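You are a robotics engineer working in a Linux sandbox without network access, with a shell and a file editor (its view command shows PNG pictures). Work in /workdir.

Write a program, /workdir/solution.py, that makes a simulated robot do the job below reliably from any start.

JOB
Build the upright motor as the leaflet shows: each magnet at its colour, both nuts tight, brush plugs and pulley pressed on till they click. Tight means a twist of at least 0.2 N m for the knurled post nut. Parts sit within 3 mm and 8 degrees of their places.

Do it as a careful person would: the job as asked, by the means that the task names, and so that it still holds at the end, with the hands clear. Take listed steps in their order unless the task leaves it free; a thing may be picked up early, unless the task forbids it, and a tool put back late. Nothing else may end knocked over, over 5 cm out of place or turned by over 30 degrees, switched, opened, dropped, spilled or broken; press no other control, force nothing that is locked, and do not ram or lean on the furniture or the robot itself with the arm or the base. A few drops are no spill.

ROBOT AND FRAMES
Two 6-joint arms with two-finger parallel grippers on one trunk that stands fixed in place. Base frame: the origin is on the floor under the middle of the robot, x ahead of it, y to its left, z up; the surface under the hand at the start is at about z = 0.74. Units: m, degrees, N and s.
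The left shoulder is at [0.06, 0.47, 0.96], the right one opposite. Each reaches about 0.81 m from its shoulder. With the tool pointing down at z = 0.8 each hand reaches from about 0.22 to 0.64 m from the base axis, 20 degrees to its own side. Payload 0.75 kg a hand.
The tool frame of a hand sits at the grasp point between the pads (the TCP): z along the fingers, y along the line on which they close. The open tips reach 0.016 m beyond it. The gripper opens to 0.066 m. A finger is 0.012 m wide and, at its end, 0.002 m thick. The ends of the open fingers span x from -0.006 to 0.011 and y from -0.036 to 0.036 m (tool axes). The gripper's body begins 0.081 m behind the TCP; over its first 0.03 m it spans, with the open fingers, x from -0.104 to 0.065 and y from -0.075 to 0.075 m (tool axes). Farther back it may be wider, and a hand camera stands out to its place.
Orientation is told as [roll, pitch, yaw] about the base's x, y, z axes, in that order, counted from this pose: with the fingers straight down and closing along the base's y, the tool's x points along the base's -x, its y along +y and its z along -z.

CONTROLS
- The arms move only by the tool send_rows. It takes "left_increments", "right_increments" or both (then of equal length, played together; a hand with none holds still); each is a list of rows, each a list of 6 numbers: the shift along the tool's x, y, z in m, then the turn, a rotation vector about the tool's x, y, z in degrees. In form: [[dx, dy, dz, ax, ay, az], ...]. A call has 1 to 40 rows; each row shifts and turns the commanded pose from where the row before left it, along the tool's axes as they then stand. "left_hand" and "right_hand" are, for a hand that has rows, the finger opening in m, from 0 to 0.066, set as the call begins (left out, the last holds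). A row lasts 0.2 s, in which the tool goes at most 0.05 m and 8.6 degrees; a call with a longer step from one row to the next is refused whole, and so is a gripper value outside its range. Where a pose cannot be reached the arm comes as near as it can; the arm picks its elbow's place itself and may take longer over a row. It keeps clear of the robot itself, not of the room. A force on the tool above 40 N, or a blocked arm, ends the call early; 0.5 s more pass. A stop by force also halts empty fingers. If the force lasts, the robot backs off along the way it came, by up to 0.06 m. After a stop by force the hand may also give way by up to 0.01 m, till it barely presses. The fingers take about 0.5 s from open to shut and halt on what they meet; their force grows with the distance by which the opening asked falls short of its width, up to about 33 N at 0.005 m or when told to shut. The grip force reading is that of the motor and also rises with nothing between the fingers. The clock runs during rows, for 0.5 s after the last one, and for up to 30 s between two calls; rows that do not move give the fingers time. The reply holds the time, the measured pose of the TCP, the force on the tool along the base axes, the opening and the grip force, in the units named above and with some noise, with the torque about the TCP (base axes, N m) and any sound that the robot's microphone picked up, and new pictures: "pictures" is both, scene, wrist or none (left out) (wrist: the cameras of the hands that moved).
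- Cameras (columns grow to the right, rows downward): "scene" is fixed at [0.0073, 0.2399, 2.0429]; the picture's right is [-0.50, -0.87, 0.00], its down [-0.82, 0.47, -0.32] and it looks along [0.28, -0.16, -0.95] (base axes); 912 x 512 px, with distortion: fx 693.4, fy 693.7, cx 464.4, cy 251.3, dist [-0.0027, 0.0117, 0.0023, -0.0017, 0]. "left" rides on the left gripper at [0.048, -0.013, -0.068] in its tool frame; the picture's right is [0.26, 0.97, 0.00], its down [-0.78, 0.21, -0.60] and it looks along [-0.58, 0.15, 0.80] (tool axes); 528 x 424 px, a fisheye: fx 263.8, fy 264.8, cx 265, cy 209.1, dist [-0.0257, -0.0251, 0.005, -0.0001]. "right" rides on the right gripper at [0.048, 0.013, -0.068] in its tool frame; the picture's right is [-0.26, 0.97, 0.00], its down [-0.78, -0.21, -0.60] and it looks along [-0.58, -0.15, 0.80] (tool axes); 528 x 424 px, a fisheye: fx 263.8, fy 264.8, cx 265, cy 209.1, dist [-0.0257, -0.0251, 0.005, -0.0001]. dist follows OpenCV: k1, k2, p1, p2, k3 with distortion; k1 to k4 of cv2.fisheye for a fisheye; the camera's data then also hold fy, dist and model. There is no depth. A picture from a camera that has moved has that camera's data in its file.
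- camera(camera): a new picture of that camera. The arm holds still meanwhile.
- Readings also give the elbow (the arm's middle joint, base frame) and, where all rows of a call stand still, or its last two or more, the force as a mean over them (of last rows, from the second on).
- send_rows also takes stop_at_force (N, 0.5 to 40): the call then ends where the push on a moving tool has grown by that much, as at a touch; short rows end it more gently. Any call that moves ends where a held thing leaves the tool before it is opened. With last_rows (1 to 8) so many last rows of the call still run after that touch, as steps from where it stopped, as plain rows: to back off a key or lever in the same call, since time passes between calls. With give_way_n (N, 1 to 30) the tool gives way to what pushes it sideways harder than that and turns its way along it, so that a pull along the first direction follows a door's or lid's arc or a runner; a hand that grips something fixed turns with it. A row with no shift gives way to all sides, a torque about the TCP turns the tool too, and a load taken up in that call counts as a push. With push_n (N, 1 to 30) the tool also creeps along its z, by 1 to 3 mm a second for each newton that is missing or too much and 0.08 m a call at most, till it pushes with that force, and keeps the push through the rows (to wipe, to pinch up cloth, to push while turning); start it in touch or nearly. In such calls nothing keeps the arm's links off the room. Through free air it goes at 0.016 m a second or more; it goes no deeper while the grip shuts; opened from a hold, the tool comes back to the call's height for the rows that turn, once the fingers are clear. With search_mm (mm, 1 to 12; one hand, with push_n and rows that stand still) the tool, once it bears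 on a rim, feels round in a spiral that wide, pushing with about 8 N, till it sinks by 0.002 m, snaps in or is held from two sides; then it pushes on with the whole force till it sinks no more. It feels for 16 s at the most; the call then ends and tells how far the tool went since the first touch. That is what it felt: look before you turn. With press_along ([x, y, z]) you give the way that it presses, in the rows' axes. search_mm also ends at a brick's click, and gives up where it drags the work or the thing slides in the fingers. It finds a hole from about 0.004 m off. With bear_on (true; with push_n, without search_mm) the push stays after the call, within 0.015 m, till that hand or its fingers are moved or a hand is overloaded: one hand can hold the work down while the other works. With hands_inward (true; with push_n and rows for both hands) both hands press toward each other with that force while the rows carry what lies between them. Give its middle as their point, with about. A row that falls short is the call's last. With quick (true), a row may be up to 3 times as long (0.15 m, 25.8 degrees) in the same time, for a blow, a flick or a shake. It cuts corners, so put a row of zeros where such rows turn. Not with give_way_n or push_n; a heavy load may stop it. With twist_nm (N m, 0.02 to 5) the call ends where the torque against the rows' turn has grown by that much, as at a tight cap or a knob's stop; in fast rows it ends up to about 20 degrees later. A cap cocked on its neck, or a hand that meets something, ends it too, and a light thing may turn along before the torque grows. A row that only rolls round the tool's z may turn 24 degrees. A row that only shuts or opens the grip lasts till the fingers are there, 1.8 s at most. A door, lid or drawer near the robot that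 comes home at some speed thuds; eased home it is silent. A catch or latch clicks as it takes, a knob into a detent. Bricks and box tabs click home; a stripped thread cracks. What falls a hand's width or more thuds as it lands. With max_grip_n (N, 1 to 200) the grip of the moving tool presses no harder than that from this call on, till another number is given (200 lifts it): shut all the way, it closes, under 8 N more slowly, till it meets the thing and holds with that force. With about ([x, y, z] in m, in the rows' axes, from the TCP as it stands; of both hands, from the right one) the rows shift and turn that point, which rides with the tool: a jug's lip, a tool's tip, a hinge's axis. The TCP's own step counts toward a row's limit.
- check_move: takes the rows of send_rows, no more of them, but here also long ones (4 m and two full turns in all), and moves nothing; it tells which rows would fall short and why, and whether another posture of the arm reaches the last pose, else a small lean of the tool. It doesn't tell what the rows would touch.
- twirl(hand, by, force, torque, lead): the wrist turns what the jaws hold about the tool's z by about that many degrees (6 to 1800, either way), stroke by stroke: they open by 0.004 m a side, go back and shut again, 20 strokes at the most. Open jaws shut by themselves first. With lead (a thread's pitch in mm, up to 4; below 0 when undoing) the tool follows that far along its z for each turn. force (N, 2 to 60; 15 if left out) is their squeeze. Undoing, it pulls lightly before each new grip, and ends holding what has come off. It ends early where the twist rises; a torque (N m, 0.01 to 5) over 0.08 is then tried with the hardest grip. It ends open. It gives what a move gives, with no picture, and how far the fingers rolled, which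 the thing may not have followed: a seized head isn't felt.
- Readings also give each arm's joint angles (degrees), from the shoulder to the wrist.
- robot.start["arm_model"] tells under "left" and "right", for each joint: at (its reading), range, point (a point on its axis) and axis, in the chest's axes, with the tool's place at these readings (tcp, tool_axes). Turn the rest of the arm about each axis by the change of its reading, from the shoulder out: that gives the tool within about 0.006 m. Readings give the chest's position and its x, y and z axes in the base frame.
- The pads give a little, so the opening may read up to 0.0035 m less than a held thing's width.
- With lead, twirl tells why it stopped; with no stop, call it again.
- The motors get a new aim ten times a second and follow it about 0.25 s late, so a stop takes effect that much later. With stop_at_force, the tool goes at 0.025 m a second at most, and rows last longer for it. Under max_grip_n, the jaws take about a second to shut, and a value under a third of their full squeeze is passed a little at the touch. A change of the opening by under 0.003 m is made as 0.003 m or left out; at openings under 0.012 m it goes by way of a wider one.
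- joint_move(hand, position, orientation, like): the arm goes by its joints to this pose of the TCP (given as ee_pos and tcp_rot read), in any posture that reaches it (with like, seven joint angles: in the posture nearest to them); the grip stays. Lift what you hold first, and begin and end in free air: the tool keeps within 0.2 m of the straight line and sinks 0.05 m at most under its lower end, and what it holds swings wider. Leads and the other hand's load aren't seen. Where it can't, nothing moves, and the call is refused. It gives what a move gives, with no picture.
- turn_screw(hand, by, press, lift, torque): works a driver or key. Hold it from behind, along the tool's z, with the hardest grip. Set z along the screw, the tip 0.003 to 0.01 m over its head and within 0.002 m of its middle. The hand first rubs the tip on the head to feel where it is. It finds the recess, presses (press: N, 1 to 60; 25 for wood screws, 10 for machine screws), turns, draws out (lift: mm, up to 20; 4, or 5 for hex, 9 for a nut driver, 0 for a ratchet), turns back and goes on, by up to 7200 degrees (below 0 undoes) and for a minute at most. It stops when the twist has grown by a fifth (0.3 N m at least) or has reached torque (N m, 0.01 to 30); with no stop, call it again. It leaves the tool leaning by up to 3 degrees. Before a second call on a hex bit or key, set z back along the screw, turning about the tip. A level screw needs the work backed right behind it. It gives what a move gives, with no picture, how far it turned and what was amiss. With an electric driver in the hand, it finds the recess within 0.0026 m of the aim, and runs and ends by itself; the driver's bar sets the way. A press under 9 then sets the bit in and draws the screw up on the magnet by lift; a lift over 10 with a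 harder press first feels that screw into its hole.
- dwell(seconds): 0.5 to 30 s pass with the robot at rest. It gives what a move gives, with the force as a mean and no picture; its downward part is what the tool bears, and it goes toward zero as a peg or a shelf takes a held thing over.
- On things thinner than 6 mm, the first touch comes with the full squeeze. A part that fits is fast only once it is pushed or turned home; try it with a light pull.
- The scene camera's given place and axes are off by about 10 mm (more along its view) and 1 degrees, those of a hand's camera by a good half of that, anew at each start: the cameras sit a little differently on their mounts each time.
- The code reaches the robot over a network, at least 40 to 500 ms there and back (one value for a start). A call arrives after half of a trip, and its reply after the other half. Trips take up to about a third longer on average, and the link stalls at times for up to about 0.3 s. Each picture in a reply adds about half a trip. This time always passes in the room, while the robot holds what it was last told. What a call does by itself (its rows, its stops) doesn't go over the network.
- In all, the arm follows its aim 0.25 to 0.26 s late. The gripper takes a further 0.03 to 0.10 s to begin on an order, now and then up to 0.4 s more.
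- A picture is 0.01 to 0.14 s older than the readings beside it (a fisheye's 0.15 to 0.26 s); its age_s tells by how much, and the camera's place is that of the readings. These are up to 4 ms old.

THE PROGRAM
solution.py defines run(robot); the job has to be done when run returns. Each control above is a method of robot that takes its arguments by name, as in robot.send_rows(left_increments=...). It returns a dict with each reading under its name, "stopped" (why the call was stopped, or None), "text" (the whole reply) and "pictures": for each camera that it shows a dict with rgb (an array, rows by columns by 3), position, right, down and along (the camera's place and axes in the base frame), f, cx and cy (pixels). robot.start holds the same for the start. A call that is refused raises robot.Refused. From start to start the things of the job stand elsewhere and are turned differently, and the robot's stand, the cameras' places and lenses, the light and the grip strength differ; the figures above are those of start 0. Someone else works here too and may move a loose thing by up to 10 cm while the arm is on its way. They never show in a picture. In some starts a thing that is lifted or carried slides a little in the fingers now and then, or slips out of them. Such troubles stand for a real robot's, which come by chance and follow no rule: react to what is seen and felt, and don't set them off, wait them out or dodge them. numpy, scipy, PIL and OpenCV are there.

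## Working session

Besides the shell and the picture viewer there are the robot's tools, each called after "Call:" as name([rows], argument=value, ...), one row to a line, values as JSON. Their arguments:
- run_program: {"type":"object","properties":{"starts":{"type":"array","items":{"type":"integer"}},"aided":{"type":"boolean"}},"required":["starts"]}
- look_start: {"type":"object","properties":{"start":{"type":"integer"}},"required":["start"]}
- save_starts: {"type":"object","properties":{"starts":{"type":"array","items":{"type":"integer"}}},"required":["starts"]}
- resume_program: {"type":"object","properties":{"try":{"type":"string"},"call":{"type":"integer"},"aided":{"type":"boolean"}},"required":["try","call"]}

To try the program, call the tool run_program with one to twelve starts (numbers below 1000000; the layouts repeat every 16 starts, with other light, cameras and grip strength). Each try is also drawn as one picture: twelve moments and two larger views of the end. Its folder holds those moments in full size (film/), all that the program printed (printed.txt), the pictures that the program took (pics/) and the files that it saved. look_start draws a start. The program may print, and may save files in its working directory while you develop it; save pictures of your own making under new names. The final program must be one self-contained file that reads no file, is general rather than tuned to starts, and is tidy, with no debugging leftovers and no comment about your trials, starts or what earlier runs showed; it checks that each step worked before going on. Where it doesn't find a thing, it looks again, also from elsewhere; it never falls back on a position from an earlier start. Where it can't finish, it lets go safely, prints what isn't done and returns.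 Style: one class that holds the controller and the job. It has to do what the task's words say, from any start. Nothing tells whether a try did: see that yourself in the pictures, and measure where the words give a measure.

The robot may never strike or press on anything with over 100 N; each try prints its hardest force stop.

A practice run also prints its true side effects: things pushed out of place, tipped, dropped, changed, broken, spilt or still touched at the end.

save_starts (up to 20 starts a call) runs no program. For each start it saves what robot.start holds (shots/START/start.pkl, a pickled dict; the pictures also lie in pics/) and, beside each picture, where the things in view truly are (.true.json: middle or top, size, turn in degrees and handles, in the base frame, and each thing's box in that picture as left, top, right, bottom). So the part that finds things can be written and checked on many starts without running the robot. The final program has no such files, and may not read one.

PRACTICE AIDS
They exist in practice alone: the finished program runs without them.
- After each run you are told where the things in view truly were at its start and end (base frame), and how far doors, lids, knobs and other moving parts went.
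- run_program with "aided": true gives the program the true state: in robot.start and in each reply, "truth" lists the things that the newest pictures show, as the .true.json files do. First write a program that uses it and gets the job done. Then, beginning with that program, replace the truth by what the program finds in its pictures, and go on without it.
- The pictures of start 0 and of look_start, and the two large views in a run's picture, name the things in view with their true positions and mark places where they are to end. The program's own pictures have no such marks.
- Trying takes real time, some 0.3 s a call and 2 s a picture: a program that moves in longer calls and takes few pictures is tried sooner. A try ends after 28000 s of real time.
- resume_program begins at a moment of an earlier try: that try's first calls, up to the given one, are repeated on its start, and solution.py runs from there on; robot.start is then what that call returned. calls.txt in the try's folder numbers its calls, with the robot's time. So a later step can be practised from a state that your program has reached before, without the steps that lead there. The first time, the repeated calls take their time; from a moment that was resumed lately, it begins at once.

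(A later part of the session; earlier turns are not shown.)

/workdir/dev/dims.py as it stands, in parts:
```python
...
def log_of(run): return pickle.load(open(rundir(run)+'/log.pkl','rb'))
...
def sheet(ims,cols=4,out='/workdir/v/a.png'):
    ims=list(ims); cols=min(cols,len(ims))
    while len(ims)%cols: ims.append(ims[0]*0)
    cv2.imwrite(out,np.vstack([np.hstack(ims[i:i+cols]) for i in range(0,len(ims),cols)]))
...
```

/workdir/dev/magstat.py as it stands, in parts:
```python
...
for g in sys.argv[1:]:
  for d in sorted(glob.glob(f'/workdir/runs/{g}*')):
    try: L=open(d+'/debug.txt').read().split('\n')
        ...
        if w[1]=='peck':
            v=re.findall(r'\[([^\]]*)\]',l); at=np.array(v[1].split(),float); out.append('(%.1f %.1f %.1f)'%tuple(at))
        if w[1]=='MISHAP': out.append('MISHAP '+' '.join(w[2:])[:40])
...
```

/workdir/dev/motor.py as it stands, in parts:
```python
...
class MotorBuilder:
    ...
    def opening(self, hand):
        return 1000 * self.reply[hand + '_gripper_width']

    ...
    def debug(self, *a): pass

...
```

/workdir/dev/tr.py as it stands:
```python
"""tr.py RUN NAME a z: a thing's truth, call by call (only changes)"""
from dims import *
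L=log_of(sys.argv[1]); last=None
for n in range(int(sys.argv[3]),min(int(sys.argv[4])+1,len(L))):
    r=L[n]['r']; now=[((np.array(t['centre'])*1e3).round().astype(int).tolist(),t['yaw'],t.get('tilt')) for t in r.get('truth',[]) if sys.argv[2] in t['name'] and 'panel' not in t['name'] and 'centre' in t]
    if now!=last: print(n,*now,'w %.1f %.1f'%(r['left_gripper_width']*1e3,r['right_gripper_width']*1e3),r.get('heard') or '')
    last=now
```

```bash
cd /workdir && for r in 034_start27 038_start46 045_start157 045_start154; do echo == $r; grep -E "route|peck|slide \[|^[0-9]+ slide|dry|held|MISHAP|DONE|placed" runs/$r/debug.txt | awk '/DONE ring/{f=1} f; /DONE blue/{exit}' | sed 's/  */ /g; s/\[ /[/g; s/ \]/]/g' | cut -c1-130 | awk -v r=$r '{print}' > /tmp/$r.txt; done; awk '/route red/{f=1} f; /DONE red/{exit}' /tmp/034_start27.txt; awk '/route blue/{n++} n>0' /tmp/045_start154.txt | head -34
```

```text
== 034_start27
== 038_start46
== 045_start157
== 045_start154
69 route red magnet [('l', 1.1), ('l', 1.8)] 15.0 1.99 36.8
78 held sup 0.68 n 112 [-0.28 0.1 0.05 0.07 -0.01 0.18] loose [-0.11 0.29 1.56] slide -0.0
82 held sup 0.55 n 110 [-1.89 0.02 -0.01 0.12 0.01 -0.15] loose [-1.96 -0.01 -1.06] slide 0.0
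84 held sup 0.54 n 110 [-0.01 0.05 -0.01 0.14 0.01 -0.23] loose [-0.14 -0. -0.67] slide 0.0
85 dry [-0.64 -0.34 7.06]
86 peck 45.48 [0. 0.] [0.27 -1.05 -4.69] [1.0, -0.1, 2.0] 35.5
87 slide 37.78 [-1.15 0. -1.37] [1.8, -1.8, 0.4]
88 slide 34.76 [0.21 -0.28 0.34] [0.6, -0.7, 1.9]
89 slide 31.75 [-0.34 -0.57 -0.53] [1.6, -2.2, 2.0]
90 slide 28.73 [-1.35 0.56 -1.89] [-2.5, 2.4, 1.4]
91 slide 25.72 [0.49 -1.16 -1.14] [2.4, -2.5, 1.5]
92 slide 22.71 [-0.33 -0.6 -0.84] [-3.5, 2.6, 2.0]
93 slide 19.69 [-0.31 -1.67 2.21] [0.3, -0.4, 6.9]
94 slide 16.68 [-0.24 -4.1 4.79] [-5.1, 4.3, 6.3]
97 held sup 0.77 n 104 [3.62 -0.08 5.2 -1.62 -9.79 -1.68] loose [3.18 -0.3 2.64] slide -5.55
102 held sup 0.76 n 105 [0.05 0.06 -0.02 0.35 -0.17 -0.12] loose [-0.17 -0.01 -0.28] slide 0.0
103 dry [-0.28 0.77 6.31]
104 peck 45.56 [0. 0.] [0.18 0.06 -5.52] [2.2, -2.0, 1.2] 35.5
105 slide 37.13 [0.07 -1.52 0.88] [1.6, -1.5, 2.2]
106 slide 34.22 [-0.06 -1.76 0.98] [1.6, -2.5, 2.0]
107 slide 31.31 [-0.95 -1.13 1.27] [0.3, -1.5, 1.9]
108 slide 28.4 [-0.06 -0.4 -0.48] [3.0, -3.7, 1.9]
109 slide 25.49 [-1.16 -0.06 0.12] [-3.3, 3.1, 1.8]
110 slide 22.58 [-0.57 -0.31 0.09] [-3.2, 3.3, 2.2]
111 slide 19.67 [-0.42 -0.27 -0.42] [-3.9, 4.4, 1.4]
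112 slide 16.76 [-0.13 -0.42 0.73] [-3.6, 2.3, 2.0]
115 placed sup 0.85 n 69 [-0.02 0.01 0.93 0.41 0.71 -1.22]
115 DONE red magnet t=306 [('red magne', [450, 80, 776], 89.0, 0), ('blue magn', [307, 132, 759], 86.0, 0), ('motor foo', [450, 60
100 route blue magnet [('l', 0.2), ('l', 3.9)] 5.0 8.01 36.8
109 held sup 0.93 n 105 [0.33 0.09 0. -0.01 -0. 0.05] loose [0.3 0.04 -0.32] slide -0.0 False
113 held sup 0.63 n 107 [0.62 -3.3 0. 0.05 0.01 0.26] loose [0.88 -2.86 3.04] slide -0.0 False
113 held sup 0.67 n 108 [0.59 -3.03 0. 1.07 0.83 1.69] loose [0.86 -2.56 3.2] slide -0.0 True
118 held sup 0.66 n 106 [-0.04 -0.44 0. 0.09 -0. 0.05] loose [-0.01 -0.39 -1.03] slide 0.0 False
119 dry [0.31 0.21 5.78]
120 peck 45.73 [0. 0.] [1.37 -0.69 -3.36] [1.3, -1.3, 2.8] 34.3
121 slide 39.18 [-0.04 0.98 -0.32] [-0.3, 1.1, 1.1]
122 slide 36.0 [-1.22 1.39 -2.86] [-1.5, 4.5, 1.3]
123 slide 32.82 [-0.13 -0.25 -0.89] [-1.0, 1.2, 1.9]
124 slide 29.64 [0.24 0.41 -1.75] [0.7, -2.3, 1.0]
125 slide 26.47 [0.3 1.83 -1.92] [-2.9, 3.6, 1.4]
126 slide 23.29 [0.3 0.88 0.8] [-0.9, 2.4, 5.6]
127 slide 20.11 [-0.21 -3.4 3.76] [-2.0, 2.2, 5.2]
128 slide 16.93 [-0.13 -2.75 6.85] [-5.5, 4.7, 6.9]
133 held sup 0.78 n 110 [-0.62 -1.67 0. 1.4 -13.83 -0.35] loose [-0.74 -1.98 -2.75] slide 0.0 True
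137 held sup 0.80 n 113 [0.6 -0.46 0. 0.8 3.24 -0.56] loose [0.52 -0.63 -0.57] slide -0.0 True
140 held sup 0.72 n 107 [-0.42 -0.06 0. -1.3 -3.16 -0.69] loose [-0.55 -0.37 -1.13] slide 0.0 True
140 MISHAP the blue magnet has turned between the fingers
143 held sup 0.79 n 107 [0.08 0.06 0. 0.43 0.16 -0.09] loose [0.06 -0. 1.03] slide -0.0 True
146 MISHAP the blue magnet is not between the fingers any more
155 route blue magnet [('l', 0.9), ('l', 2.6)] 5.0 8.0 36.8
163 held sup 0.84 n 125 [0.18 0.17 -0. -0.02 -0. -0.04] loose [0.18 0.2 0.17] slide -0.0 False
167 held sup 0.80 n 125 [-0.07 0. -0. -0.14 -0. 0.04] loose [-0.05 0.08 0.37] slide 0.0 False
169 held sup 0.61 n 126 [0.08 -0.1 0. -0.04 -0. -0.02] loose [0.08 -0.08 -0.19] slide -0.0 False
169 held sup 0.63 n 125 [0.15 -0.14 0. -0.28 -0.36 0.14] loose [0.13 -0.22 -0.71] slide -0.0 True
170 dry [0.54 0.22 6.84]
171 peck 45.9 [0. 0.] [1. 0.18 -4.96] [0.9, -1.3, 0.9] 35.3
172 slide 37.96 [0.4 0.9 -0.72] [0.1, -1.6, 1.9]
173 slide 34.98 [0.05 1.24 -0.5] [-0.3, 0.0, 1.0]
174 slide 32.0 [-0.56 -0.33 -0.81] [1.6, -1.6, 1.5]
175 slide 29.02 [-0.44 0.46 -1.42] [-1.3, -0.1, 0.5]
176 slide 26.04 [-1. 2.55 -4.19] [-4.1, 5.5, -0.2]
177 slide 23.06 [0.51 1.12 -1.8] [-1.4, 2.0, 3.4]
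```

Call:
run_program(starts=[207], aided=true)

```text
start 207: the program ran to its end; ended at 387 s after 138 calls; force stops 0; side effects: none; picture: runs/047_start207/film.png
truly, at the start (base frame, m): steel yoke ring middle [0.464, 0.195, 0.756], turned -67.0 degrees; red magnet middle [0.441, 0.276, 0.759], turned 73.0 degrees; blue magnet middle [0.303, 0.107, 0.759], turned -97.0 degrees; copper armature middle [0.498, -0.129, 0.789], turned 131.0 degrees; white thrust collar middle [0.388, 0.289, 0.744], turned -5.0 degrees; brown bearing bridge middle [0.535, 0.179, 0.744], turned -89.0 degrees; knurled post nut middle [0.3, -0.019, 0.746], turned 62.0 degrees; knurled post nut middle [0.321, -0.11, 0.746], turned -96.0 degrees; black brush plug middle [0.571, 0.081, 0.746], turned 94.0 degrees; black brush plug middle [0.521, -0.036, 0.746], turned -21.0 degrees; yellow drive pulley middle [0.448, -0.063, 0.746], turned -48.0 degrees; motor foot middle [0.45, 0.06, 0.786], turned -90.0 degrees; blue mailer right inner wall middle [0.427, 0.386, 0.741], turned to 0.0 degrees (shut 90.0, open 0.0); blue mailer right wall top middle [0.427, 0.42, 0.741], turned to 0.0 degrees (shut 90.0, open 0.0); blue mailer right outer wall middle [0.427, 0.455, 0.741], turned to 0.0 degrees (shut 90.0, open 0.0); blue mailer right front ear middle [0.335, 0.463, 0.741], turned to -0.0 degrees (shut 90.0, open 0.0)
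truly, at the end (base frame, m): steel yoke ring middle [0.45, 0.059, 0.77], turned -99.0 degrees; red magnet middle [0.45, 0.079, 0.776], turned 92.0 degrees; blue magnet middle [0.448, 0.041, 0.776], turned -91.0 degrees; copper armature middle [0.498, -0.129, 0.789], turned 131.0 degrees; brown bearing bridge middle [0.535, 0.179, 0.744], turned -89.0 degrees; knurled post nut middle [0.3, -0.019, 0.746], turned 62.0 degrees; knurled post nut middle [0.321, -0.11, 0.746], turned -96.0 degrees; black brush plug middle [0.571, 0.081, 0.746], turned 94.0 degrees; black brush plug middle [0.521, -0.036, 0.746], turned -21.0 degrees; yellow drive pulley middle [0.448, -0.063, 0.746], turned -48.0 degrees; motor foot middle [0.45, 0.06, 0.786], turned -90.0 degrees; blue mailer right inner wall middle [0.427, 0.386, 0.741], turned to 0.0 degrees (shut 90.0, open 0.0); drilled parts block middle [0.585, -0.04, 0.751], turned -90.0 degrees; blue mailer right wall top middle [0.427, 0.42, 0.741], turned to 0.0 degrees (shut 90.0, open 0.0); blue mailer right outer wall middle [0.427, 0.455, 0.741], turned to 0.0 degrees (shut 90.0, open 0.0); blue mailer right back ear middle [0.519, 0.463, 0.741], turned to 0.0 degrees (shut 90.0, open 0.0)
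truly, parts that move: blue mailer right inner wall turns from 90 (shut) to 0 (open) degrees: 0 at the start, 0 to 0 on the way, 0 at the end; blue mailer right wall top turns from 90 (shut) to 0 (open) degrees: 0 at the start, 0 to 0 on the way, 0 at the end; blue mailer right outer wall turns from 90 (shut) to 0 (open) degrees: 0 at the start, 0 to 0 on the way, 0 at the end; blue mailer right front ear turns from 90 (shut) to 0 (open) degrees: -0 at the start, -0 to -0 on the way, -0 at the end; blue mailer front wall turns from 90 (shut) to 0 (open) degrees: 0 at the start, 0 to 0 on the way, 0 at the end; blue mailer right back ear turns from 90 (shut) to 0 (open) degrees: 0 at the start, 0 to 0 on the way, 0 at the end; blue mailer right lid wing turns from 90 (shut) to 0 (open) degrees: 0 at the start, 0 to 0 on the way, 0 at the end
time 386.7 calls 139
```

```bash
cd /workdir && cat dev/dims.py; cat > dev/magslide.py <<'E'
"""magslide.py RUNGLOBS: each slide: truth of the magnet on the way down"""
import sys, glob, re
from dims import *
rows=[]
for g in sys.argv[1:]:
  for d in sorted(glob.glob(f'/workdir/runs/{g}*')):
    try: D=open(d+'/debug.txt').read().split('\n')
    except: continue
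    L=None; cur=None; steps=[]
    for l in D:
        w=l.split()
        if len(w)<2: continue
        if w[1]=='route': cur=w[2] if 'magnet' in l else None; hand=re.findall(r"'(\w)'",l)[-1] if cur else None
        if cur and w[1]=='slide':
            v=re.findall(r'\[([^\]]*)\]',l); steps.append((int(w[0]),float(w[2]),np.array(v[0].split(),float),np.array(v[1].split(','),float)))
            if len(steps)==8:
                if L is None: L=log_of(d.split('/')[-1])
                s=1 if cur=='red' else -1; T=[]
                for n,z,off,F in steps:
                    tr={t['name']:t for t in L[n]['r'].get('truth',[])}; M=tr.get(cur+' magnet'); R=tr.get('steel yoke ring'); Ft=tr.get('motor foot')
                    if M and R: 
                        c=(np.array(M['centre'])-R['centre'])*1e3
                        T.append((round(M['centre'][2]*1e3),round(c[1]*s),round(c[0]*s),int(M.get('tilt',0)),int((M['yaw']-90*s-((Ft['yaw']+90) if Ft else 0)+180)%360-180)))
                    else: T.append(None)
                blocked=steps[-1][2][2]>3.8
                print(d.split('/')[-1].replace('_start',':'),cur[0],hand,'BLOCK' if blocked else 'ok   ',' '.join('%4.1f'%(x[1]+x[2][2]) for x in steps[3:]),'| rad',' '.join('%4.1f'%(x[2][1]*s) for x in steps[3:]),'| tan',' '.join('%4.1f'%(x[2][0]*s) for x in steps[4:7]),'|',*[t and ','.join(map(str,t)) for t in (T[0],T[4],T[5],T[7])])
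                steps=[]
E
./py dev/magslide.py 034 038 042 045 047 2>&1 | cut -c1-190
```

```text
"""offline: rebuild views from a run's log, fit model dimensions"""
from rig import *
from motor import *
import sys, motor
class Fake:
    def __init__(s,start): s.start=start
def blank(start=None):
    old=MotorBuilder.camera_mount; MotorBuilder.camera_mount=lambda s,h:shift(48,-13*HANDS[h],-68)
    b=MotorBuilder(Fake(start or pickle.load(open('/workdir/shots/0/start.pkl','rb')))); MotorBuilder.camera_mount=old; return b
def rundir(run): return sorted(glob.glob(f'/workdir/runs/{run}*'),key=len)[0]
def builder(run,n):
    """state at the last checkpoint at or before call n"""
    b=blank(); f=rundir(run)+'/ck_cal.pkl' if n=='cal' else [f for f in sorted(glob.glob(rundir(run)+'/ck_0*.pkl')+glob.glob(rundir(run)+'/ck_1*.pkl')) if int(f[-8:-4])<=n][-1]
    restore(b,b.robot,f); return b
def log_of(run): return pickle.load(open(rundir(run)+'/log.pkl','rb'))
def view_at(b,L,n,base=0):
    r=L[n-base]['r']; b.reply=r; hand=[h for h in r['pictures'] if h!='scene'][0]
    v=make_view(r['pictures'][hand]); v.hand,v.angles,v.jaws,v.n=hand,b.angles(hand),fingers(b.opening(hand)),n
    return b.situate(v)
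def talk(b): b.debug=lambda tag,view,body,found,info=None: print(tag,f"sup {found.support:.2f} n {found.seen:.0f}" if found else '',*([x if isinstance(x,(str,list,bool)) else np.round(x,2) for x in info] if isinstance(info,tuple) else [info]))
def dimfit(model,g,free,items,reaches=(5,4,3,2,2),sig=2.,pose_sd=(10,10,10,5,5,.01)):
    """items: [view, pose, others, group]; poses in a group move together (in the body frame)"""
    g0=dict(g); groups=sorted({it[3] for it in items}); nf=len(free)
    for reach in reaches:
        A=[];D=[];W=[]
        for v,M,others,grp in items:
            eye=apply(invert(M),v.camera[:3,3]); body=model(g); E=outline(body,eye)
            ok=~hidden(body,E[:,:3],eye)&in_sight(v,apply(M,E[:,:3]),others); i=np.flatnonzero(ok)
            P=apply(M,E[i,:3]); uv=project(v,P); al=(project(v,P+.05*E[i,3:6]@M[:3,:3].T)-uv)/.05; sc=length(al)+1e-9; n=al[:,::-1]*[1,-1]/sc[:,None]
            d,st=nearest_edges(v,uv,n,reach); J=np.zeros((len(i),nf+6*len(groups)))
            for a,key in enumerate(free):
                for e in (.002,-.002):
                    E2=outline(model({**g,key:g[key]+e}),eye)
                    if len(E2)==len(E): J[:,a]=((project(v,apply(M,E2[i,:3]))-uv)*n).sum(1)/e; break
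            k=nf+6*groups.index(grp)
            J[:,k:k+6]=np.stack([((project(v,apply(M@from_six(e),E[i,:3]))-uv)*n).sum(1)/1e-3 for e in np.eye(6)*1e-3],1)
            A.append(J);D.append(d);W.append(np.minimum(st,20)/20*E[i,6]*np.minimum(1,sc/1.5))
        A=np.vstack(A);d=np.concatenate(D);w0=np.concatenate(W);x=np.zeros(A.shape[1])
        pr=np.r_[np.full(nf,1/sig**2),np.tile(1/np.square(pose_sd),len(groups))]; b0=np.r_[[g0[k]-g[k] for k in free],np.zeros(6*len(groups))]
        for c in (reach,reach/2,reach/3,reach/4):
            w=w0/(1+((d-A@x)/c)**2); H=A.T@(A*w[:,None])+np.diag(pr); x=np.linalg.solve(H,A.T@(w*d)+pr*b0)
        for a,key in enumerate(free): g[key]+=x[a]
        for it in items: k=nf+6*groups.index(it[3]); it[1]=it[1]@from_six(x[k:k+6])
    sd=np.sqrt(np.diag(np.linalg.inv(H)))[:nf]*.5
    print('med res',np.median(np.abs(d-A@x)[w0>0]).round(3),{k:f'{g[k]:.2f}±{s:.2f}' for k,s in zip(free,sd)})
def sheet(ims,cols=4,out='/workdir/v/a.png'):
    ims=list(ims); cols=min(cols,len(ims))
    while len(ims)%cols: ims.append(ims[0]*0)
    cv2.imwrite(out,np.vstack([np.hstack(ims[i:i+cols]) for i in range(0,len(ims),cols)]))
def crop(view,centre,half,out=500,gamma=.75):
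    c=project(view,np.array(centre,float)); s=out/2/half
    im=cv2.warpAffine(view.lens['rgb'][:,:,::-1],np.array([[-s,0,out/2+s*c[0]],[0,-s,out/2+s*c[1]]]),(out,out),flags=cv2.INTER_CUBIC)
    return (255*(im/255.)**gamma).astype(np.uint8)
034:13 r l ok    27.4 24.0 22.7 19.8 17.3 | rad -1.6 -0.9 -1.3 -2.3 -2.2 | tan -0.7 -0.3 -0.3 | 798,13,0,13,0 785,15,0,14,0 783,15,0,14,0 777,16,0,12,0
034:13 b l ok    28.6 24.7 17.5 16.7 16.7 | rad -0.3 -0.9 -1.4 -1.8 -0.2 | tan  0.2  0.3  0.2 | 797,13,1,13,0 786,16,0,13,-1 778,16,0,13,-1 777,17,0,10,-1
034:16 r l ok    27.8 24.4 22.6 21.4 18.1 | rad  0.0 -0.8 -1.8 -2.4 -1.8 | tan  0.2  0.3  0.4 | 797,14,0,13,0 785,15,0,13,0 783,15,0,13,0 778,16,0,11,0
034:16 b l ok    28.2 24.8 22.3 19.5 17.9 | rad -0.7 -1.2 -1.7 -2.1 -2.1 | tan -0.3 -1.1 -1.1 | 798,13,-1,13,1 785,16,-1,14,1 782,15,-1,14,1 777,16,-1,12,1
034:17 r l ok    27.5 23.8 21.7 20.5 18.3 | rad -0.2 -0.9 -1.1 -1.7 -2.0 | tan -0.9 -0.3  0.0 | 798,12,0,13,0 784,16,0,14,0 782,15,0,14,0 778,16,0,12,0
034:17 b l ok    26.3 24.1 19.2 17.5 17.6 | rad  0.1 -1.1 -1.1 -1.5  0.1 | tan -1.2 -0.5 -0.5 | 797,13,-1,13,0 784,15,0,14,1 779,15,0,14,1 777,16,-1,9,1
034:27 r l BLOCK 26.8 24.6 21.9 21.9 21.5 | rad  0.6 -1.2 -0.6 -1.7 -4.1 | tan  0.5 -0.3 -0.3 | 792,14,-1,8,1 780,16,2,8,1 777,18,-1,8,1 777,17,-1,11,1
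034:27 r l ok    27.9 25.6 22.7 19.2 17.5 | rad -0.4 -0.1 -0.3 -0.3 -0.4 | tan -1.2 -0.6 -0.4 | 800,13,1,12,-2 787,17,0,10,-2 784,17,1,10,-2 779,18,0,8,-2
034:27 b l ok    28.4 25.2 22.4 17.7 17.8 | rad -0.5 -0.3 -1.2 -1.8 -2.2 | tan -0.6 -0.8 -0.4 | 798,13,-1,12,5 785,15,-2,14,5 782,15,-2,13,5 778,15,-2,13,6
034:3 r l ok    28.1 24.9 23.3 22.3 17.8 | rad -0.6 -1.1 -2.1 -2.8 -1.5 | tan -0.1 -0.1 -0.0 | 797,13,0,13,0 785,15,0,14,0 783,15,0,14,0 777,16,0,11,0
034:3 b l ok    28.1 24.9 23.2 18.9 17.3 | rad -0.2 -0.8 -1.5 -0.8 -1.4 | tan  0.6 -0.2 -0.5 | 799,12,0,13,0 785,15,0,14,0 783,15,0,13,0 777,16,0,11,0
034:8 r r ok    27.8 23.7 21.2 18.1 18.1 | rad -0.7 -1.9 -1.9 -0.4 -1.2 | tan -0.3  0.4  0.8 | 796,13,2,13,-1 784,15,0,14,-1 781,16,0,14,-1 777,17,0,10,-1
034:8 b r ok    27.2 24.8 21.4 18.2 17.7 | rad -2.1 -1.5 -0.6 -1.1 -2.0 | tan -0.1  0.1  0.1 | 797,13,-1,12,-1 784,15,0,13,-1 781,15,0,13,-1 777,16,0,12,-1
038:23 r r ok    28.3 23.9 19.9 18.1 18.5 | rad -0.5 -1.2 -1.9 -0.5  1.1 | tan  0.2  0.6  1.2 | 798,13,1,13,0 783,15,0,14,0 779,15,1,13,0 777,17,1,6,-1
038:23 b r ok    29.3 26.4 22.8 21.5 18.9 | rad -0.6 -1.7 -1.1 -1.8  0.2 | tan -0.0 -0.1 -0.2 | 797,14,0,14,0 785,15,0,14,0 781,16,0,12,0 777,17,0,7,0
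038:26 r l ok    28.3 25.6 23.4 21.2 17.4 | rad -1.2 -1.0 -1.6 -2.3 -1.2 | tan -0.3 -0.2 -0.6 | 795,14,-1,14,0 786,15,0,14,0 784,15,0,14,0 777,16,-1,11,0
038:26 b l ok    29.0 24.9 21.9 19.1 17.2 | rad -1.2 -1.0 -1.3 -1.1 -0.4 | tan -0.1 -0.4 -0.8 | 798,15,1,14,0 785,15,0,14,0 782,15,-1,14,0 777,17,-1,9,0
038:31 r l ok    28.2 25.4 22.4 20.8 19.2 | rad -0.9 -0.8 -1.5 -2.6 -3.0 | tan -0.1 -0.1 -0.2 | 798,13,0,13,0 785,15,0,14,0 782,15,0,14,0 779,15,-1,14,0
038:31 b l ok    28.9 26.8 21.4 19.5 17.7 | rad -2.0 -0.4 -1.5 -1.8 -2.3 | tan -0.2  0.5 -0.6 | 798,13,-2,13,1 787,15,-1,14,1 781,15,0,14,1 777,15,-1,13,2
038:46 r r ok    28.0 24.5 21.5 18.9 16.8 | rad -1.5 -1.1 -2.0 -2.5 -3.2 | tan  0.3  0.2  0.8 | 798,12,1,13,0 785,15,1,14,-1 782,15,1,14,-1 778,16,0,15,-1
038:46 b r BLOCK 29.4 26.3 24.4 22.5 21.6 | rad -1.1 -1.4 -2.1 -2.7 -3.4 | tan -0.2 -0.4 -0.4 | 798,14,-1,13,1 788,15,0,14,1 786,15,0,14,1 783,16,0,13,1
038:46 b r ok    28.3 24.4 22.6 20.6 18.6 | rad -0.5 -1.4 -1.9 -2.8 -3.4 | tan  0.5 -0.2  0.1 | 798,13,0,13,0 786,15,0,14,0 784,15,0,14,0 780,15,0,14,0
038:60 r r ok    25.0 23.0 20.4 17.9 18.1 | rad -0.8 -1.7 -2.1 -0.4  0.4 | tan -0.0  0.2  0.5 | 796,13,2,13,0 783,15,1,14,-1 780,15,1,13,-1 777,18,1,6,-1
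038:60 b r ok    26.3 24.0 22.3 20.4 18.0 | rad -0.0 -0.7 -1.5 -2.0 -3.0 | tan  0.3  0.3  0.2 | 798,14,1,13,0 785,16,0,14,0 783,16,0,14,0 779,15,0,14,1
038:77 r l ok    28.1 24.9 22.4 20.8 17.7 | rad -1.9 -1.0 -1.2 -2.3 -1.4 | tan -0.9 -0.4  0.2 | 798,13,-1,13,-1 785,16,0,13,-1 783,15,-1,14,-1 778,16,-1,11,-1
038:77 b l ok    26.7 24.4 21.0 17.4 17.2 | rad -0.3 -0.3 -0.9 -1.0 -0.5 | tan -0.8 -0.8 -0.4 | 795,13,2,12,0 785,15,0,13,-1 781,16,0,13,-1 777,16,0,10,0
042:113 r r ok    24.5 21.2 20.9 18.6 18.6 | rad -1.8 -0.9 -0.1  1.5  0.5 | tan -0.1  1.3  1.1 | 794,13,0,12,0 780,16,0,13,0 780,17,1,10,-1 777,18,1,7,-2
042:113 b l ok    24.9 22.8 18.8 18.9 18.8 | rad -1.5 -1.1 -2.1 -0.0  3.1 | tan  0.5  0.1  0.6 | 796,15,0,12,-5 782,16,2,13,-5 777,16,2,12,-4 777,19,1,1,-6
042:114 r l ok    27.3 23.3 22.5 20.4 17.8 | rad -0.5 -0.6 -1.5 -2.4 -3.1 | tan -0.9 -0.6  0.5 | 796,13,0,13,0 784,15,-1,14,0 783,15,-1,14,0 778,15,0,14,-1
042:114 b l ok    28.1 23.8 19.9 17.0 16.8 | rad -0.2 -0.9 -1.4 -2.3 -3.2 | tan  0.3 -0.5 -0.3 | 796,13,1,13,0 784,15,0,14,0 780,16,-1,14,0 777,16,-1,14,1
042:118 r l ok    26.7 23.5 21.5 18.7 17.9 | rad -0.6 -1.4 -1.1 -1.7 -2.6 | tan  0.4 -0.1 -0.6 | 798,13,0,13,0 783,15,1,13,0 781,15,0,14,0 777,15,-1,13,0
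042:118 b l ok    27.4 25.0 21.2 17.6 17.6 | rad  0.1 -0.4 -0.7 -1.7 -2.2 | tan -0.9 -0.1  0.1 | 798,14,0,13,0 785,15,0,14,0 781,15,0,13,0 777,15,0,13,0
042:120 r r ok    25.1 22.9 22.0 18.2 18.0 | rad -1.9 -0.8 -1.5 -1.1 -1.3 | tan  0.5  0.8  0.9 | 796,14,-1,13,0 783,15,0,14,0 782,15,0,13,0 777,16,0,10,-1
042:120 b r ok    27.4 26.2 21.0 19.1 19.0 | rad -0.0 -1.8  0.3 -0.7 -1.8 | tan -1.4  0.8  0.7 | 797,12,-1,12,0 785,14,-2,13,0 780,16,0,13,1 777,16,-1,13,0
042:121 r r ok    29.1 26.3 20.3 17.1 17.1 | rad -0.5 -0.7 -1.7 -2.6 -2.3 | tan  0.1  0.4 -0.1 | 796,13,0,13,0 787,15,0,14,0 781,15,1,14,0 777,16,1,12,0
042:121 b r ok    27.1 25.5 21.0 19.3 16.9 | rad -0.4 -0.8 -1.0 -1.7 -2.5 | tan -0.3  1.1  0.6 | 797,14,-1,13,0 786,16,-1,14,0 782,15,1,13,0 778,15,0,13,0
042:123 r l ok    28.7 26.0 22.8 21.4 17.7 | rad -1.4 -0.4 -1.0 -2.1 -1.5 | tan  0.7  0.2  0.3 | 799,13,0,13,0 786,16,0,14,0 783,15,0,14,0 777,16,-1,11,0
042:123 b l ok    28.8 25.9 23.0 19.9 17.2 | rad -0.2 -1.2 -1.7 -2.1 -2.1 | tan  0.3 -1.0 -0.7 | 796,13,1,13,0 786,15,0,14,0 783,15,-1,14,0 777,15,0,13,0
045:150 r l ok    28.3 25.9 23.4 21.5 18.0 | rad  0.2 -0.8 -1.7 -2.6 -2.1 | tan -0.2  0.1 -0.5 | 800,13,1,13,-1 787,15,0,14,-1 784,15,0,14,-1 778,16,-1,11,-1
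045:150 b l ok    30.0 26.2 23.5 19.8 16.8 | rad  0.3 -0.6 -1.3 -2.3 -1.9 | tan -0.4 -0.7 -0.9 | 799,14,-1,13,0 787,15,0,13,1 784,15,-1,14,0 777,16,-1,12,1
045:152 r r ok    28.8 22.7 20.7 18.4 18.4 | rad -1.5 -1.1 -0.6 -0.6  2.9 | tan  0.1  0.7  0.9 | 799,14,1,13,0 782,16,0,11,0 780,17,1,9,0 777,19,1,2,-1
045:152 b r ok    26.9 25.0 22.4 19.7 18.4 | rad  0.3 -0.5 -1.1 -1.3 -1.4 | tan -0.1 -0.2 -0.5 | 797,13,-3,12,5 784,16,-2,13,5 782,16,-2,13,5 778,16,-2,12,6
045:154 r l ok    28.2 26.5 23.9 21.8 19.5 | rad -0.3 -1.2 -1.9 -2.3 -2.4 | tan  0.6 -0.5 -0.6 | 799,13,0,13,0 787,15,1,13,0 784,16,0,13,0 779,16,0,12,0
045:154 b l BLOCK 27.9 24.5 24.1 23.9 23.8 | rad -0.4 -1.8 -0.9  3.4  2.8 | tan -0.3 -0.3  0.2 | 799,13,3,13,-14 785,15,4,13,-14 784,16,4,12,-15 783,18,5,3,-18
045:154 b l ok    27.6 21.8 21.3 17.0 17.6 | rad -0.5 -2.5 -1.1 -2.0 -0.8 | tan  1.0 -0.5 -0.7 | 798,12,-1,13,1 782,14,1,13,1 781,16,-1,14,1 777,17,-1,11,1
045:155 r l ok    26.3 23.5 21.6 20.4 18.7 | rad  0.3 -1.5 -1.5 -2.1 -3.1 | tan -0.3  0.5 -0.0 | 797,13,0,12,0 784,15,0,13,0 782,15,0,13,0 779,15,-1,13,0
045:155 b l ok    28.0 24.7 21.6 16.5 17.1 | rad -0.7 -1.4 -1.5 -2.4 -0.8 | tan  0.7  0.1 -0.2 | 799,12,0,13,0 785,15,0,14,0 782,15,0,15,0 777,16,0,11,0
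045:156 r r ok    27.2 24.7 18.6 17.9 18.3 | rad -0.6 -1.7 -2.7 -2.1 -0.0 | tan -0.1 -0.5  0.4 | 797,14,1,13,0 784,16,1,15,0 778,16,0,14,-1 777,17,1,8,-1
045:156 b r ok    28.3 26.3 24.1 21.7 18.0 | rad -0.6 -1.3 -1.0 -2.2 -1.7 | tan -1.1 -0.7 -0.4 | 798,12,0,13,0 787,15,-1,13,0 785,15,0,14,0 778,16,0,11,0
045:157 r l BLOCK 28.9 27.7 23.9 21.9 20.9 | rad -0.5 -1.7 -1.9 -2.9 -2.3 | tan  0.8 -0.6 -0.1 | 799,13,0,13,0 788,15,1,14,0 784,16,0,14,-1 781,16,0,13,-1
045:157 r l ok    27.2 23.8 21.8 21.2 19.0 | rad -0.3 -1.2 -1.9 -2.6 -3.4 | tan -0.2 -0.3 -0.5 | 796,13,-1,13,0 784,16,0,13,0 782,16,0,13,-1 779,16,0,13,-1
045:157 b l ok    26.9 24.3 20.7 18.0 17.5 | rad -0.0 -0.9 -1.9 -2.3  0.3 | tan  0.1  0.4 -0.5 | 796,14,1,13,-1 785,16,1,13,-2 781,16,1,13,-1 777,17,0,9,-1
045:159 r l ok    28.1 24.9 23.4 21.2 19.6 | rad -3.0 -1.3 -1.3 -2.3 -3.0 | tan -0.2  0.1 -0.2 | 797,13,-1,13,0 784,15,1,14,0 783,15,0,14,0 779,15,-1,13,0
045:159 b l ok    29.6 24.8 23.2 18.7 17.7 | rad -0.6 -1.1 -1.4 -2.2 -3.1 | tan -0.7 -0.9 -0.8 | 794,12,1,13,0 785,15,0,14,0 783,15,-1,14,0 777,15,-1,14,0
045:173 r l ok    27.5 26.6 24.5 22.2 18.3 | rad  0.4 -1.3 -1.6 -1.9 -1.1 | tan  0.6  0.1 -0.4 | 794,13,-1,13,0 787,15,1,14,0 784,16,0,14,-1 778,16,-1,11,-1
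045:173 b l ok    27.1 22.7 17.6 16.9 17.1 | rad -1.1 -0.8 -2.5 -2.5  0.6 | tan  0.4  1.6  0.2 | 797,14,1,13,-1 783,15,1,14,-1 778,15,1,13,-1 777,17,0,8,-1
047:207 r l ok    29.3 26.1 23.4 21.2 18.2 | rad -0.4 -0.9 -1.4 -1.8 -1.6 | tan -0.9  0.2 -0.1 | 798,13,-1,13,0 786,16,0,13,0 783,15,0,13,0 777,16,-1,10,-1
047:207 b l ok    27.9 25.2 22.1 19.3 17.2 | rad -1.0  0.0 -0.8 -1.2 -0.7 | tan -0.8 -0.1 -0.7 | 797,11,0,13,1 785,16,-1,14,1 782,15,0,14,1 777,16,-1,11,2
```

```bash
cd /workdir && ./py dev/tr.py 045_start154 'blue magnet' 98 147 | cut -c1-100; dev/g 045_start154 100 119 | cut -c1-140; ls runs/047_start207/pics | grep png | sed -n 26,45p | tr '\n' ' '
```

```text
98 ([262, 144, 759], 158.0, 0) w 62.3 66.1 
107 ([262, 144, 760], 158.0, 0) w 35.3 66.1 
108 ([257, 151, 778], 158.0, 2) w 35.3 66.1 
110 ([375, 14, 896], -119.0, 11) w 34.7 66.1 
111 ([399, -4, 829], -100.0, 13) w 34.7 66.1 
112 ([398, -1, 819], -104.0, 12) w 34.3 66.1 
114 ([396, 1, 812], -104.0, 12) w 34.3 66.1 
115 ([394, 1, 811], -104.0, 13) w 34.3 66.1 
116 ([395, 0, 813], -104.0, 13) w 34.3 66.1 
117 ([394, 0, 812], -104.0, 13) w 34.3 66.1 
120 ([394, 0, 802], -104.0, 13) w 34.3 66.1 
121 ([394, 0, 799], -104.0, 13) w 34.3 66.1 
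122 ([393, -1, 793], -104.0, 13) w 34.3 66.1 
123 ([394, -3, 792], -104.0, 13) w 34.3 66.1 
124 ([394, -3, 788], -104.0, 14) w 34.3 66.1 
125 ([394, -3, 785], -104.0, 13) w 34.3 66.1 
126 ([394, -4, 784], -105.0, 12) w 33.9 66.1 
127 ([393, -6, 783], -107.0, 3) w 33.6 66.1 
128 ([393, -6, 783], -108.0, 3) w 33.6 66.1 
129 ([398, 2, 829], -108.0, 3) w 33.6 66.1 
130 ([395, 4, 820], -108.0, 3) w 33.6 66.1 
131 ([393, 4, 815], -108.0, 2) w 33.6 66.1 
132 ([394, 3, 818], -108.0, 2) w 33.6 66.1 
133 ([394, 4, 817], -108.0, 2) w 33.6 66.1 
134 ([389, -2, 814], -109.0, 11) w 33.6 66.1 
135 ([390, -2, 812], -109.0, 13) w 33.6 66.1 
136 ([392, -1, 812], -108.0, 13) w 33.6 66.1 
137 ([392, -1, 811], -108.0, 13) w 33.6 66.1 
138 ([394, 1, 813], -108.0, 11) w 33.6 66.1 
139 ([392, 1, 812], -109.0, 11) w 33.6 66.1 
140 ([392, 1, 811], -109.0, 11) w 33.6 66.1 
141 ([271, 148, 818], 139.0, 1) w 33.3 66.1 
142 ([271, 148, 790], 139.0, 1) w 33.3 66.1 
143 ([271, 148, 789], 139.0, 1) w 33.3 66.1 
144 ([267, 148, 768], 138.0, 0) w 33.3 66.1 
145 ([266, 144, 760], 66.0, 2) w 5.6 66.1 
146 ([266, 144, 759], 67.0, 0) w 41.6 66.1 
100 foot sup 0.77 n 440 [-0.13 -0.06 0.23 -0.01 0.01 -0.08]
100 placed sup 0.87 n 68 [-0.06 0.07 1.03 0.14 0.31 -2.24]
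100 DONE red magnet t=310 [('red magne', [398, 31, 776], 88.0, 0), ('blue magn', [262, 144, 759], 158.0, 0), ('motor foo', [398, 12, 786], -
100 route blue magnet [('l', 0.2), ('l', 3.9)] 5.0 8.01 36.8
103 rest sup 0.94 n 102 blue magnet [-0.4 0.02 -0.17 0. -0. -0.13]
105 rest sup 0.96 n 114 blue magnet [-0.38 0.23 -0.02 0. -0. 0.07]
106 at grasp [0.06 -1.2 0.44 0.2 0.05 0.16] -0.45 -30.29 63.0 [1.3, -1.3, 2.4]
107 shut 35.3 33.0 [0.7, 0.6, 4.4]
109 held sup 0.93 n 105 [0.33 0.09 0. -0.01 -0. 0.05] loose [0.3 0.04 -0.32] slide -0.0 False
113 held sup 0.63 n 107 [0.62 -3.3 0. 0.05 0.01 0.26] loose [0.88 -2.86 3.04] slide -0.0 False
113 held sup 0.67 n 108 [0.59 -3.03 0. 1.07 0.83 1.69] loose [0.86 -2.56 3.2] slide -0.0 True
113 foot sup 0.80 n 249 [-0.01 0.24 -0.36 0. 0.02 0.01]
113 host sup 0.83 n 91 ring [-0.17 0.36 0.09 -0. 0. 0.]
118 held sup 0.66 n 106 [-0.04 -0.44 0. 0.09 -0. 0.05] loose [-0.01 -0.39 -1.03] slide 0.0 False
118 foot sup 0.78 n 275 [-0.29 -0.16 0.07 0.01 0. -0.02]
118 host sup 0.88 n 98 ring [-0.23 0.49 0.07 0. 0. 0.]
119 dry [0.31 0.21 5.78]
069_left.png 071_left.png 077_left.png 081_left.png 084_left.png 091_left.png 096_left.png 100_left.png 105_left.png 112_left.png 116_left.png 131_left.png 134_left.png 137_left.png 142_left.png 147_left.png 150_left.png 155_left.png 169_left.png 172_left.png 
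```

```bash
cd /workdir && cat > dev/sheet2.py <<'E'
import sys, cv2, numpy as np, glob
ims=[]
for a in sys.argv[1:]:
    run,n=a.split(':')
    f=glob.glob(f'/workdir/runs/{run}*/pics/{int(n):03d}_*.png')[0]
    im=cv2.imread(f)[60:260,165:365]; im=cv2.resize(im,None,fx=2,fy=2,interpolation=cv2.INTER_CUBIC); im=(255*(im/255.)**.7).astype(np.uint8); cv2.putText(im,a,(5,20),0,0.6,(0,255,255),2); ims.append(im)
while len(ims)%4: ims.append(np.zeros_like(ims[0]))
cv2.imwrite('/workdir/v/sheet.png',np.vstack([np.hstack(ims[i:i+4]) for i in range(0,len(ims),4)]))
E
./py dev/sheet2.py 046_start207:102 046_start207:114 046_start207:129 046_start207:135 047:105 047:116 047:131 047:134; sed -n 84,118p runs/046_start207/calls.txt | tr '\n' ';' | sed 's/ s send_rows//g'
```

```text
84 273.9;85 276.5;86 279.0;87 280.0;88 283.0;89 285.5;90 286.7;91 287.8;92 289.0;93 290.1;94 291.3;95 292.4;96 293.6;97 294.8;98 298.7;99 301.3;100 303.9;101 304.8;102 308.3;103 310.8;104 313.4;105 316.0;106 316.9;107 320.2;108 321.8;109 323.5;110 325.1;111 331.0;112 331.9;113 334.8;114 335.8;115 338.3;116 339.2;117 343.7;118 344.7;
```

View /workdir/v/sheet.png

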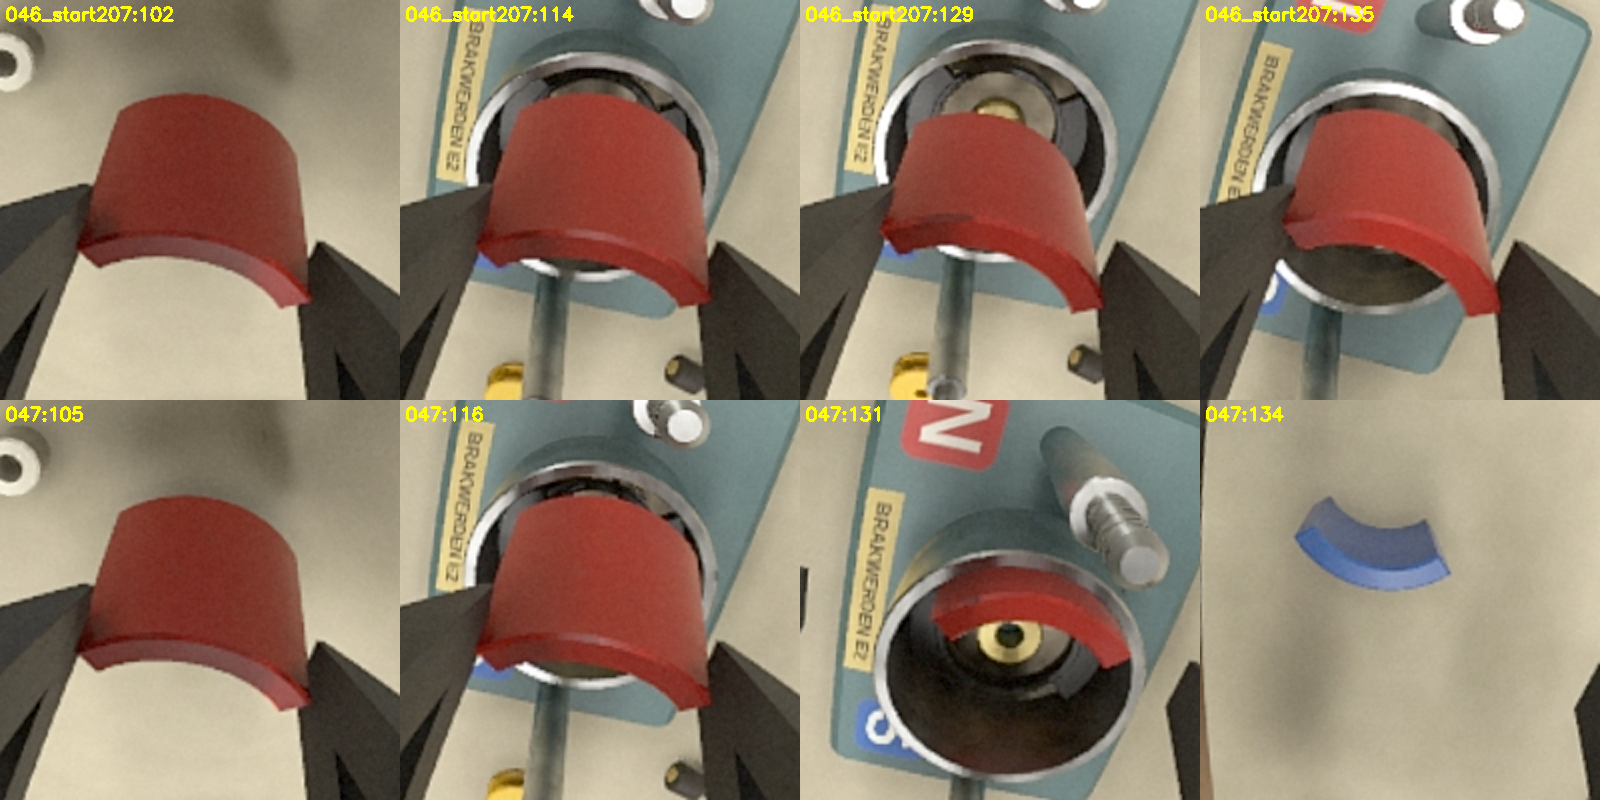

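```bash
cd /workdir && cat > dev/opdrift.py <<'E'
"""opdrift.py RUNGLOBS: opening at each 'held' line against that at 'shut'"""
import sys, glob, re
from dims import *
from collections import defaultdict
S=defaultdict(list)
for g in sys.argv[1:]:
  for d in sorted(glob.glob(f'/workdir/runs/{g}*')):
    try: D=open(d+'/debug.txt').read().split('\n'); L=log_of(d.split('/')[-1])
    except: continue
    cur=None; seq=[]
    def flush(end):
        if seq:
            m=max(abs(x) for _,x in seq); S[cur.split()[-1]].append(m)
            if m>0.25: print(d.split('/')[-1].replace('_start',':'),cur,n0,w0,' '.join('%s%.1f'%x for x in seq),end)
        seq.clear()
    for l in D:
        w=l.split()
        if len(w)<2: continue
        n=int(w[0])
        if w[1] in('MISHAP','DONE','route'): flush(' '.join(w[1:])[:50] if w[1]=='MISHAP' else w[1]); w0=None
        if w[1]=='route': cur=l[l.index('route')+6:l.index('[')].strip(); hand={'l':'left','r':'right'}[re.findall(r"'(\w)'",l)[0]]; w0=None
        if w[1]=='shut': w0=float(w[2]); n0=n
        if w[1] in('held','peck') and w0 is not None and (not seq or seq[-1][0]!='p' or w[1]=='held'): seq.append((w[1][0],L[n]['r'][hand+'_gripper_width']*1e3-w0))
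for k,v in S.items(): print(k,len(v),np.percentile(v,[50,75,90,100]))
E
./py dev/opdrift.py 038 040 042 043 045 2>&1 | cut -c1-190
```

```text
038:26 pulley 524 26.9 h0.0 h-0.3 h-0.3 p-0.3 h-0.3 h-0.3 h-0.3 p-0.3 h-0.5 h-0.5 p-0.5 h-0.5 h-0.5 p-0.5 MISHAP the pulley does not go in
038:31 blue magnet 111 35.5 h0.0 h-0.5 h-0.5 h-0.5 p-0.5 DONE
038:31 right nut 326 23.8 h0.0 h0.0 h0.0 p-0.5 DONE
038:60 armature 157 35.3 h0.0 h0.0 h0.0 p0.0 h-0.3 h-0.3 p-0.3 DONE
038:60 bridge 233 27.7 h0.0 h0.0 h-0.3 h-0.3 route
038:77 pulley 586 27.0 h0.0 h-0.3 h-0.3 h-0.3 p-0.3 h-0.3 h-0.3 h-0.3 p-0.3 h-0.3 h-0.3 p-0.3 h-0.3 h-0.3 p-0.3 DONE
040:100 ring 52 56.9 h-0.4 h-0.4 h-0.4 p-0.4 DONE
040:101 right plug 516 11.7 h0.0 h-0.3 h-0.3 p-0.3 DONE
040:96 ring 55 56.8 h0.0 h-0.4 h-0.4 p-0.4 DONE
042:113 red magnet 95 35.3 h0.0 h-0.3 h-0.3 h-0.3 p-0.3 DONE
042:121 bridge 223 27.3 h0.0 h0.0 h0.0 p0.0 h0.0 h0.0 p0.0 h0.0 h0.0 p0.0 h-0.3 h-0.3 p-0.3 MISHAP the bridge does not go in
042:123 collar 171 13.5 h0.0 h0.4 h0.4 p0.4 DONE
042:123 right nut 319 23.8 h0.0 h-0.6 h-0.6 p-0.6 DONE
043:135 collar 187 13.8 h-0.0 h-0.0 h-0.4 p-0.4 DONE
043:140 red magnet 93 35.4 h0.0 h-0.4 h-0.4 route
043:140 left nut 303 23.7 h0.0 h0.0 h0.0 p-0.3 DONE
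043:140 right nut 443 23.7 h0.0 h0.0 h0.0 p-0.5 DONE
043:141 left nut 262 23.9 h0.0 h0.0 h0.0 p-0.3 DONE
043:142 red magnet 85 35.5 h0.0 h-0.5 route
043:142 right plug 503 11.5 h0.0 h-0.3 h-0.3 p0.0 DONE
045:150 red magnet 78 35.5 h0.0 h0.0 h-0.3 p-0.3 DONE
045:152 left plug 477 11.7 h-0.3 h-0.3 route
045:154 blue magnet 107 35.3 h0.0 h-1.0 h-1.0 h-1.0 p-1.0 h-1.7 h-1.7 h-1.7 MISHAP the blue magnet has turned between the fing
045:154 left plug 481 11.2 h0.3 h0.3 h0.3 h0.3 p0.3 DONE
045:155 collar 170 13.6 h0.0 h-0.3 h-0.3 p-0.3 DONE
045:155 right plug 497 11.5 h0.0 h-0.3 h0.0 p0.0 DONE
045:156 bridge 232 27.8 h-0.0 h-0.0 h-0.6 h-0.6 route
045:159 right nut 365 23.8 h0.0 h0.0 h0.0 p-0.4 DONE
ring 32 [0.  0.  0.2 0.4]
magnet 73 [0.   0.   0.18 1.7 ]
armature 33 [0.  0.  0.  0.3]
collar 31 [0.  0.  0.2 0.4]
bridge 40 [0.   0.   0.01 0.6 ]
nut 68 [0.  0.  0.2 0.6]
plug 97 [0.   0.   0.14 0.3 ]
pulley 33 [0.   0.   0.18 0.5 ]
```

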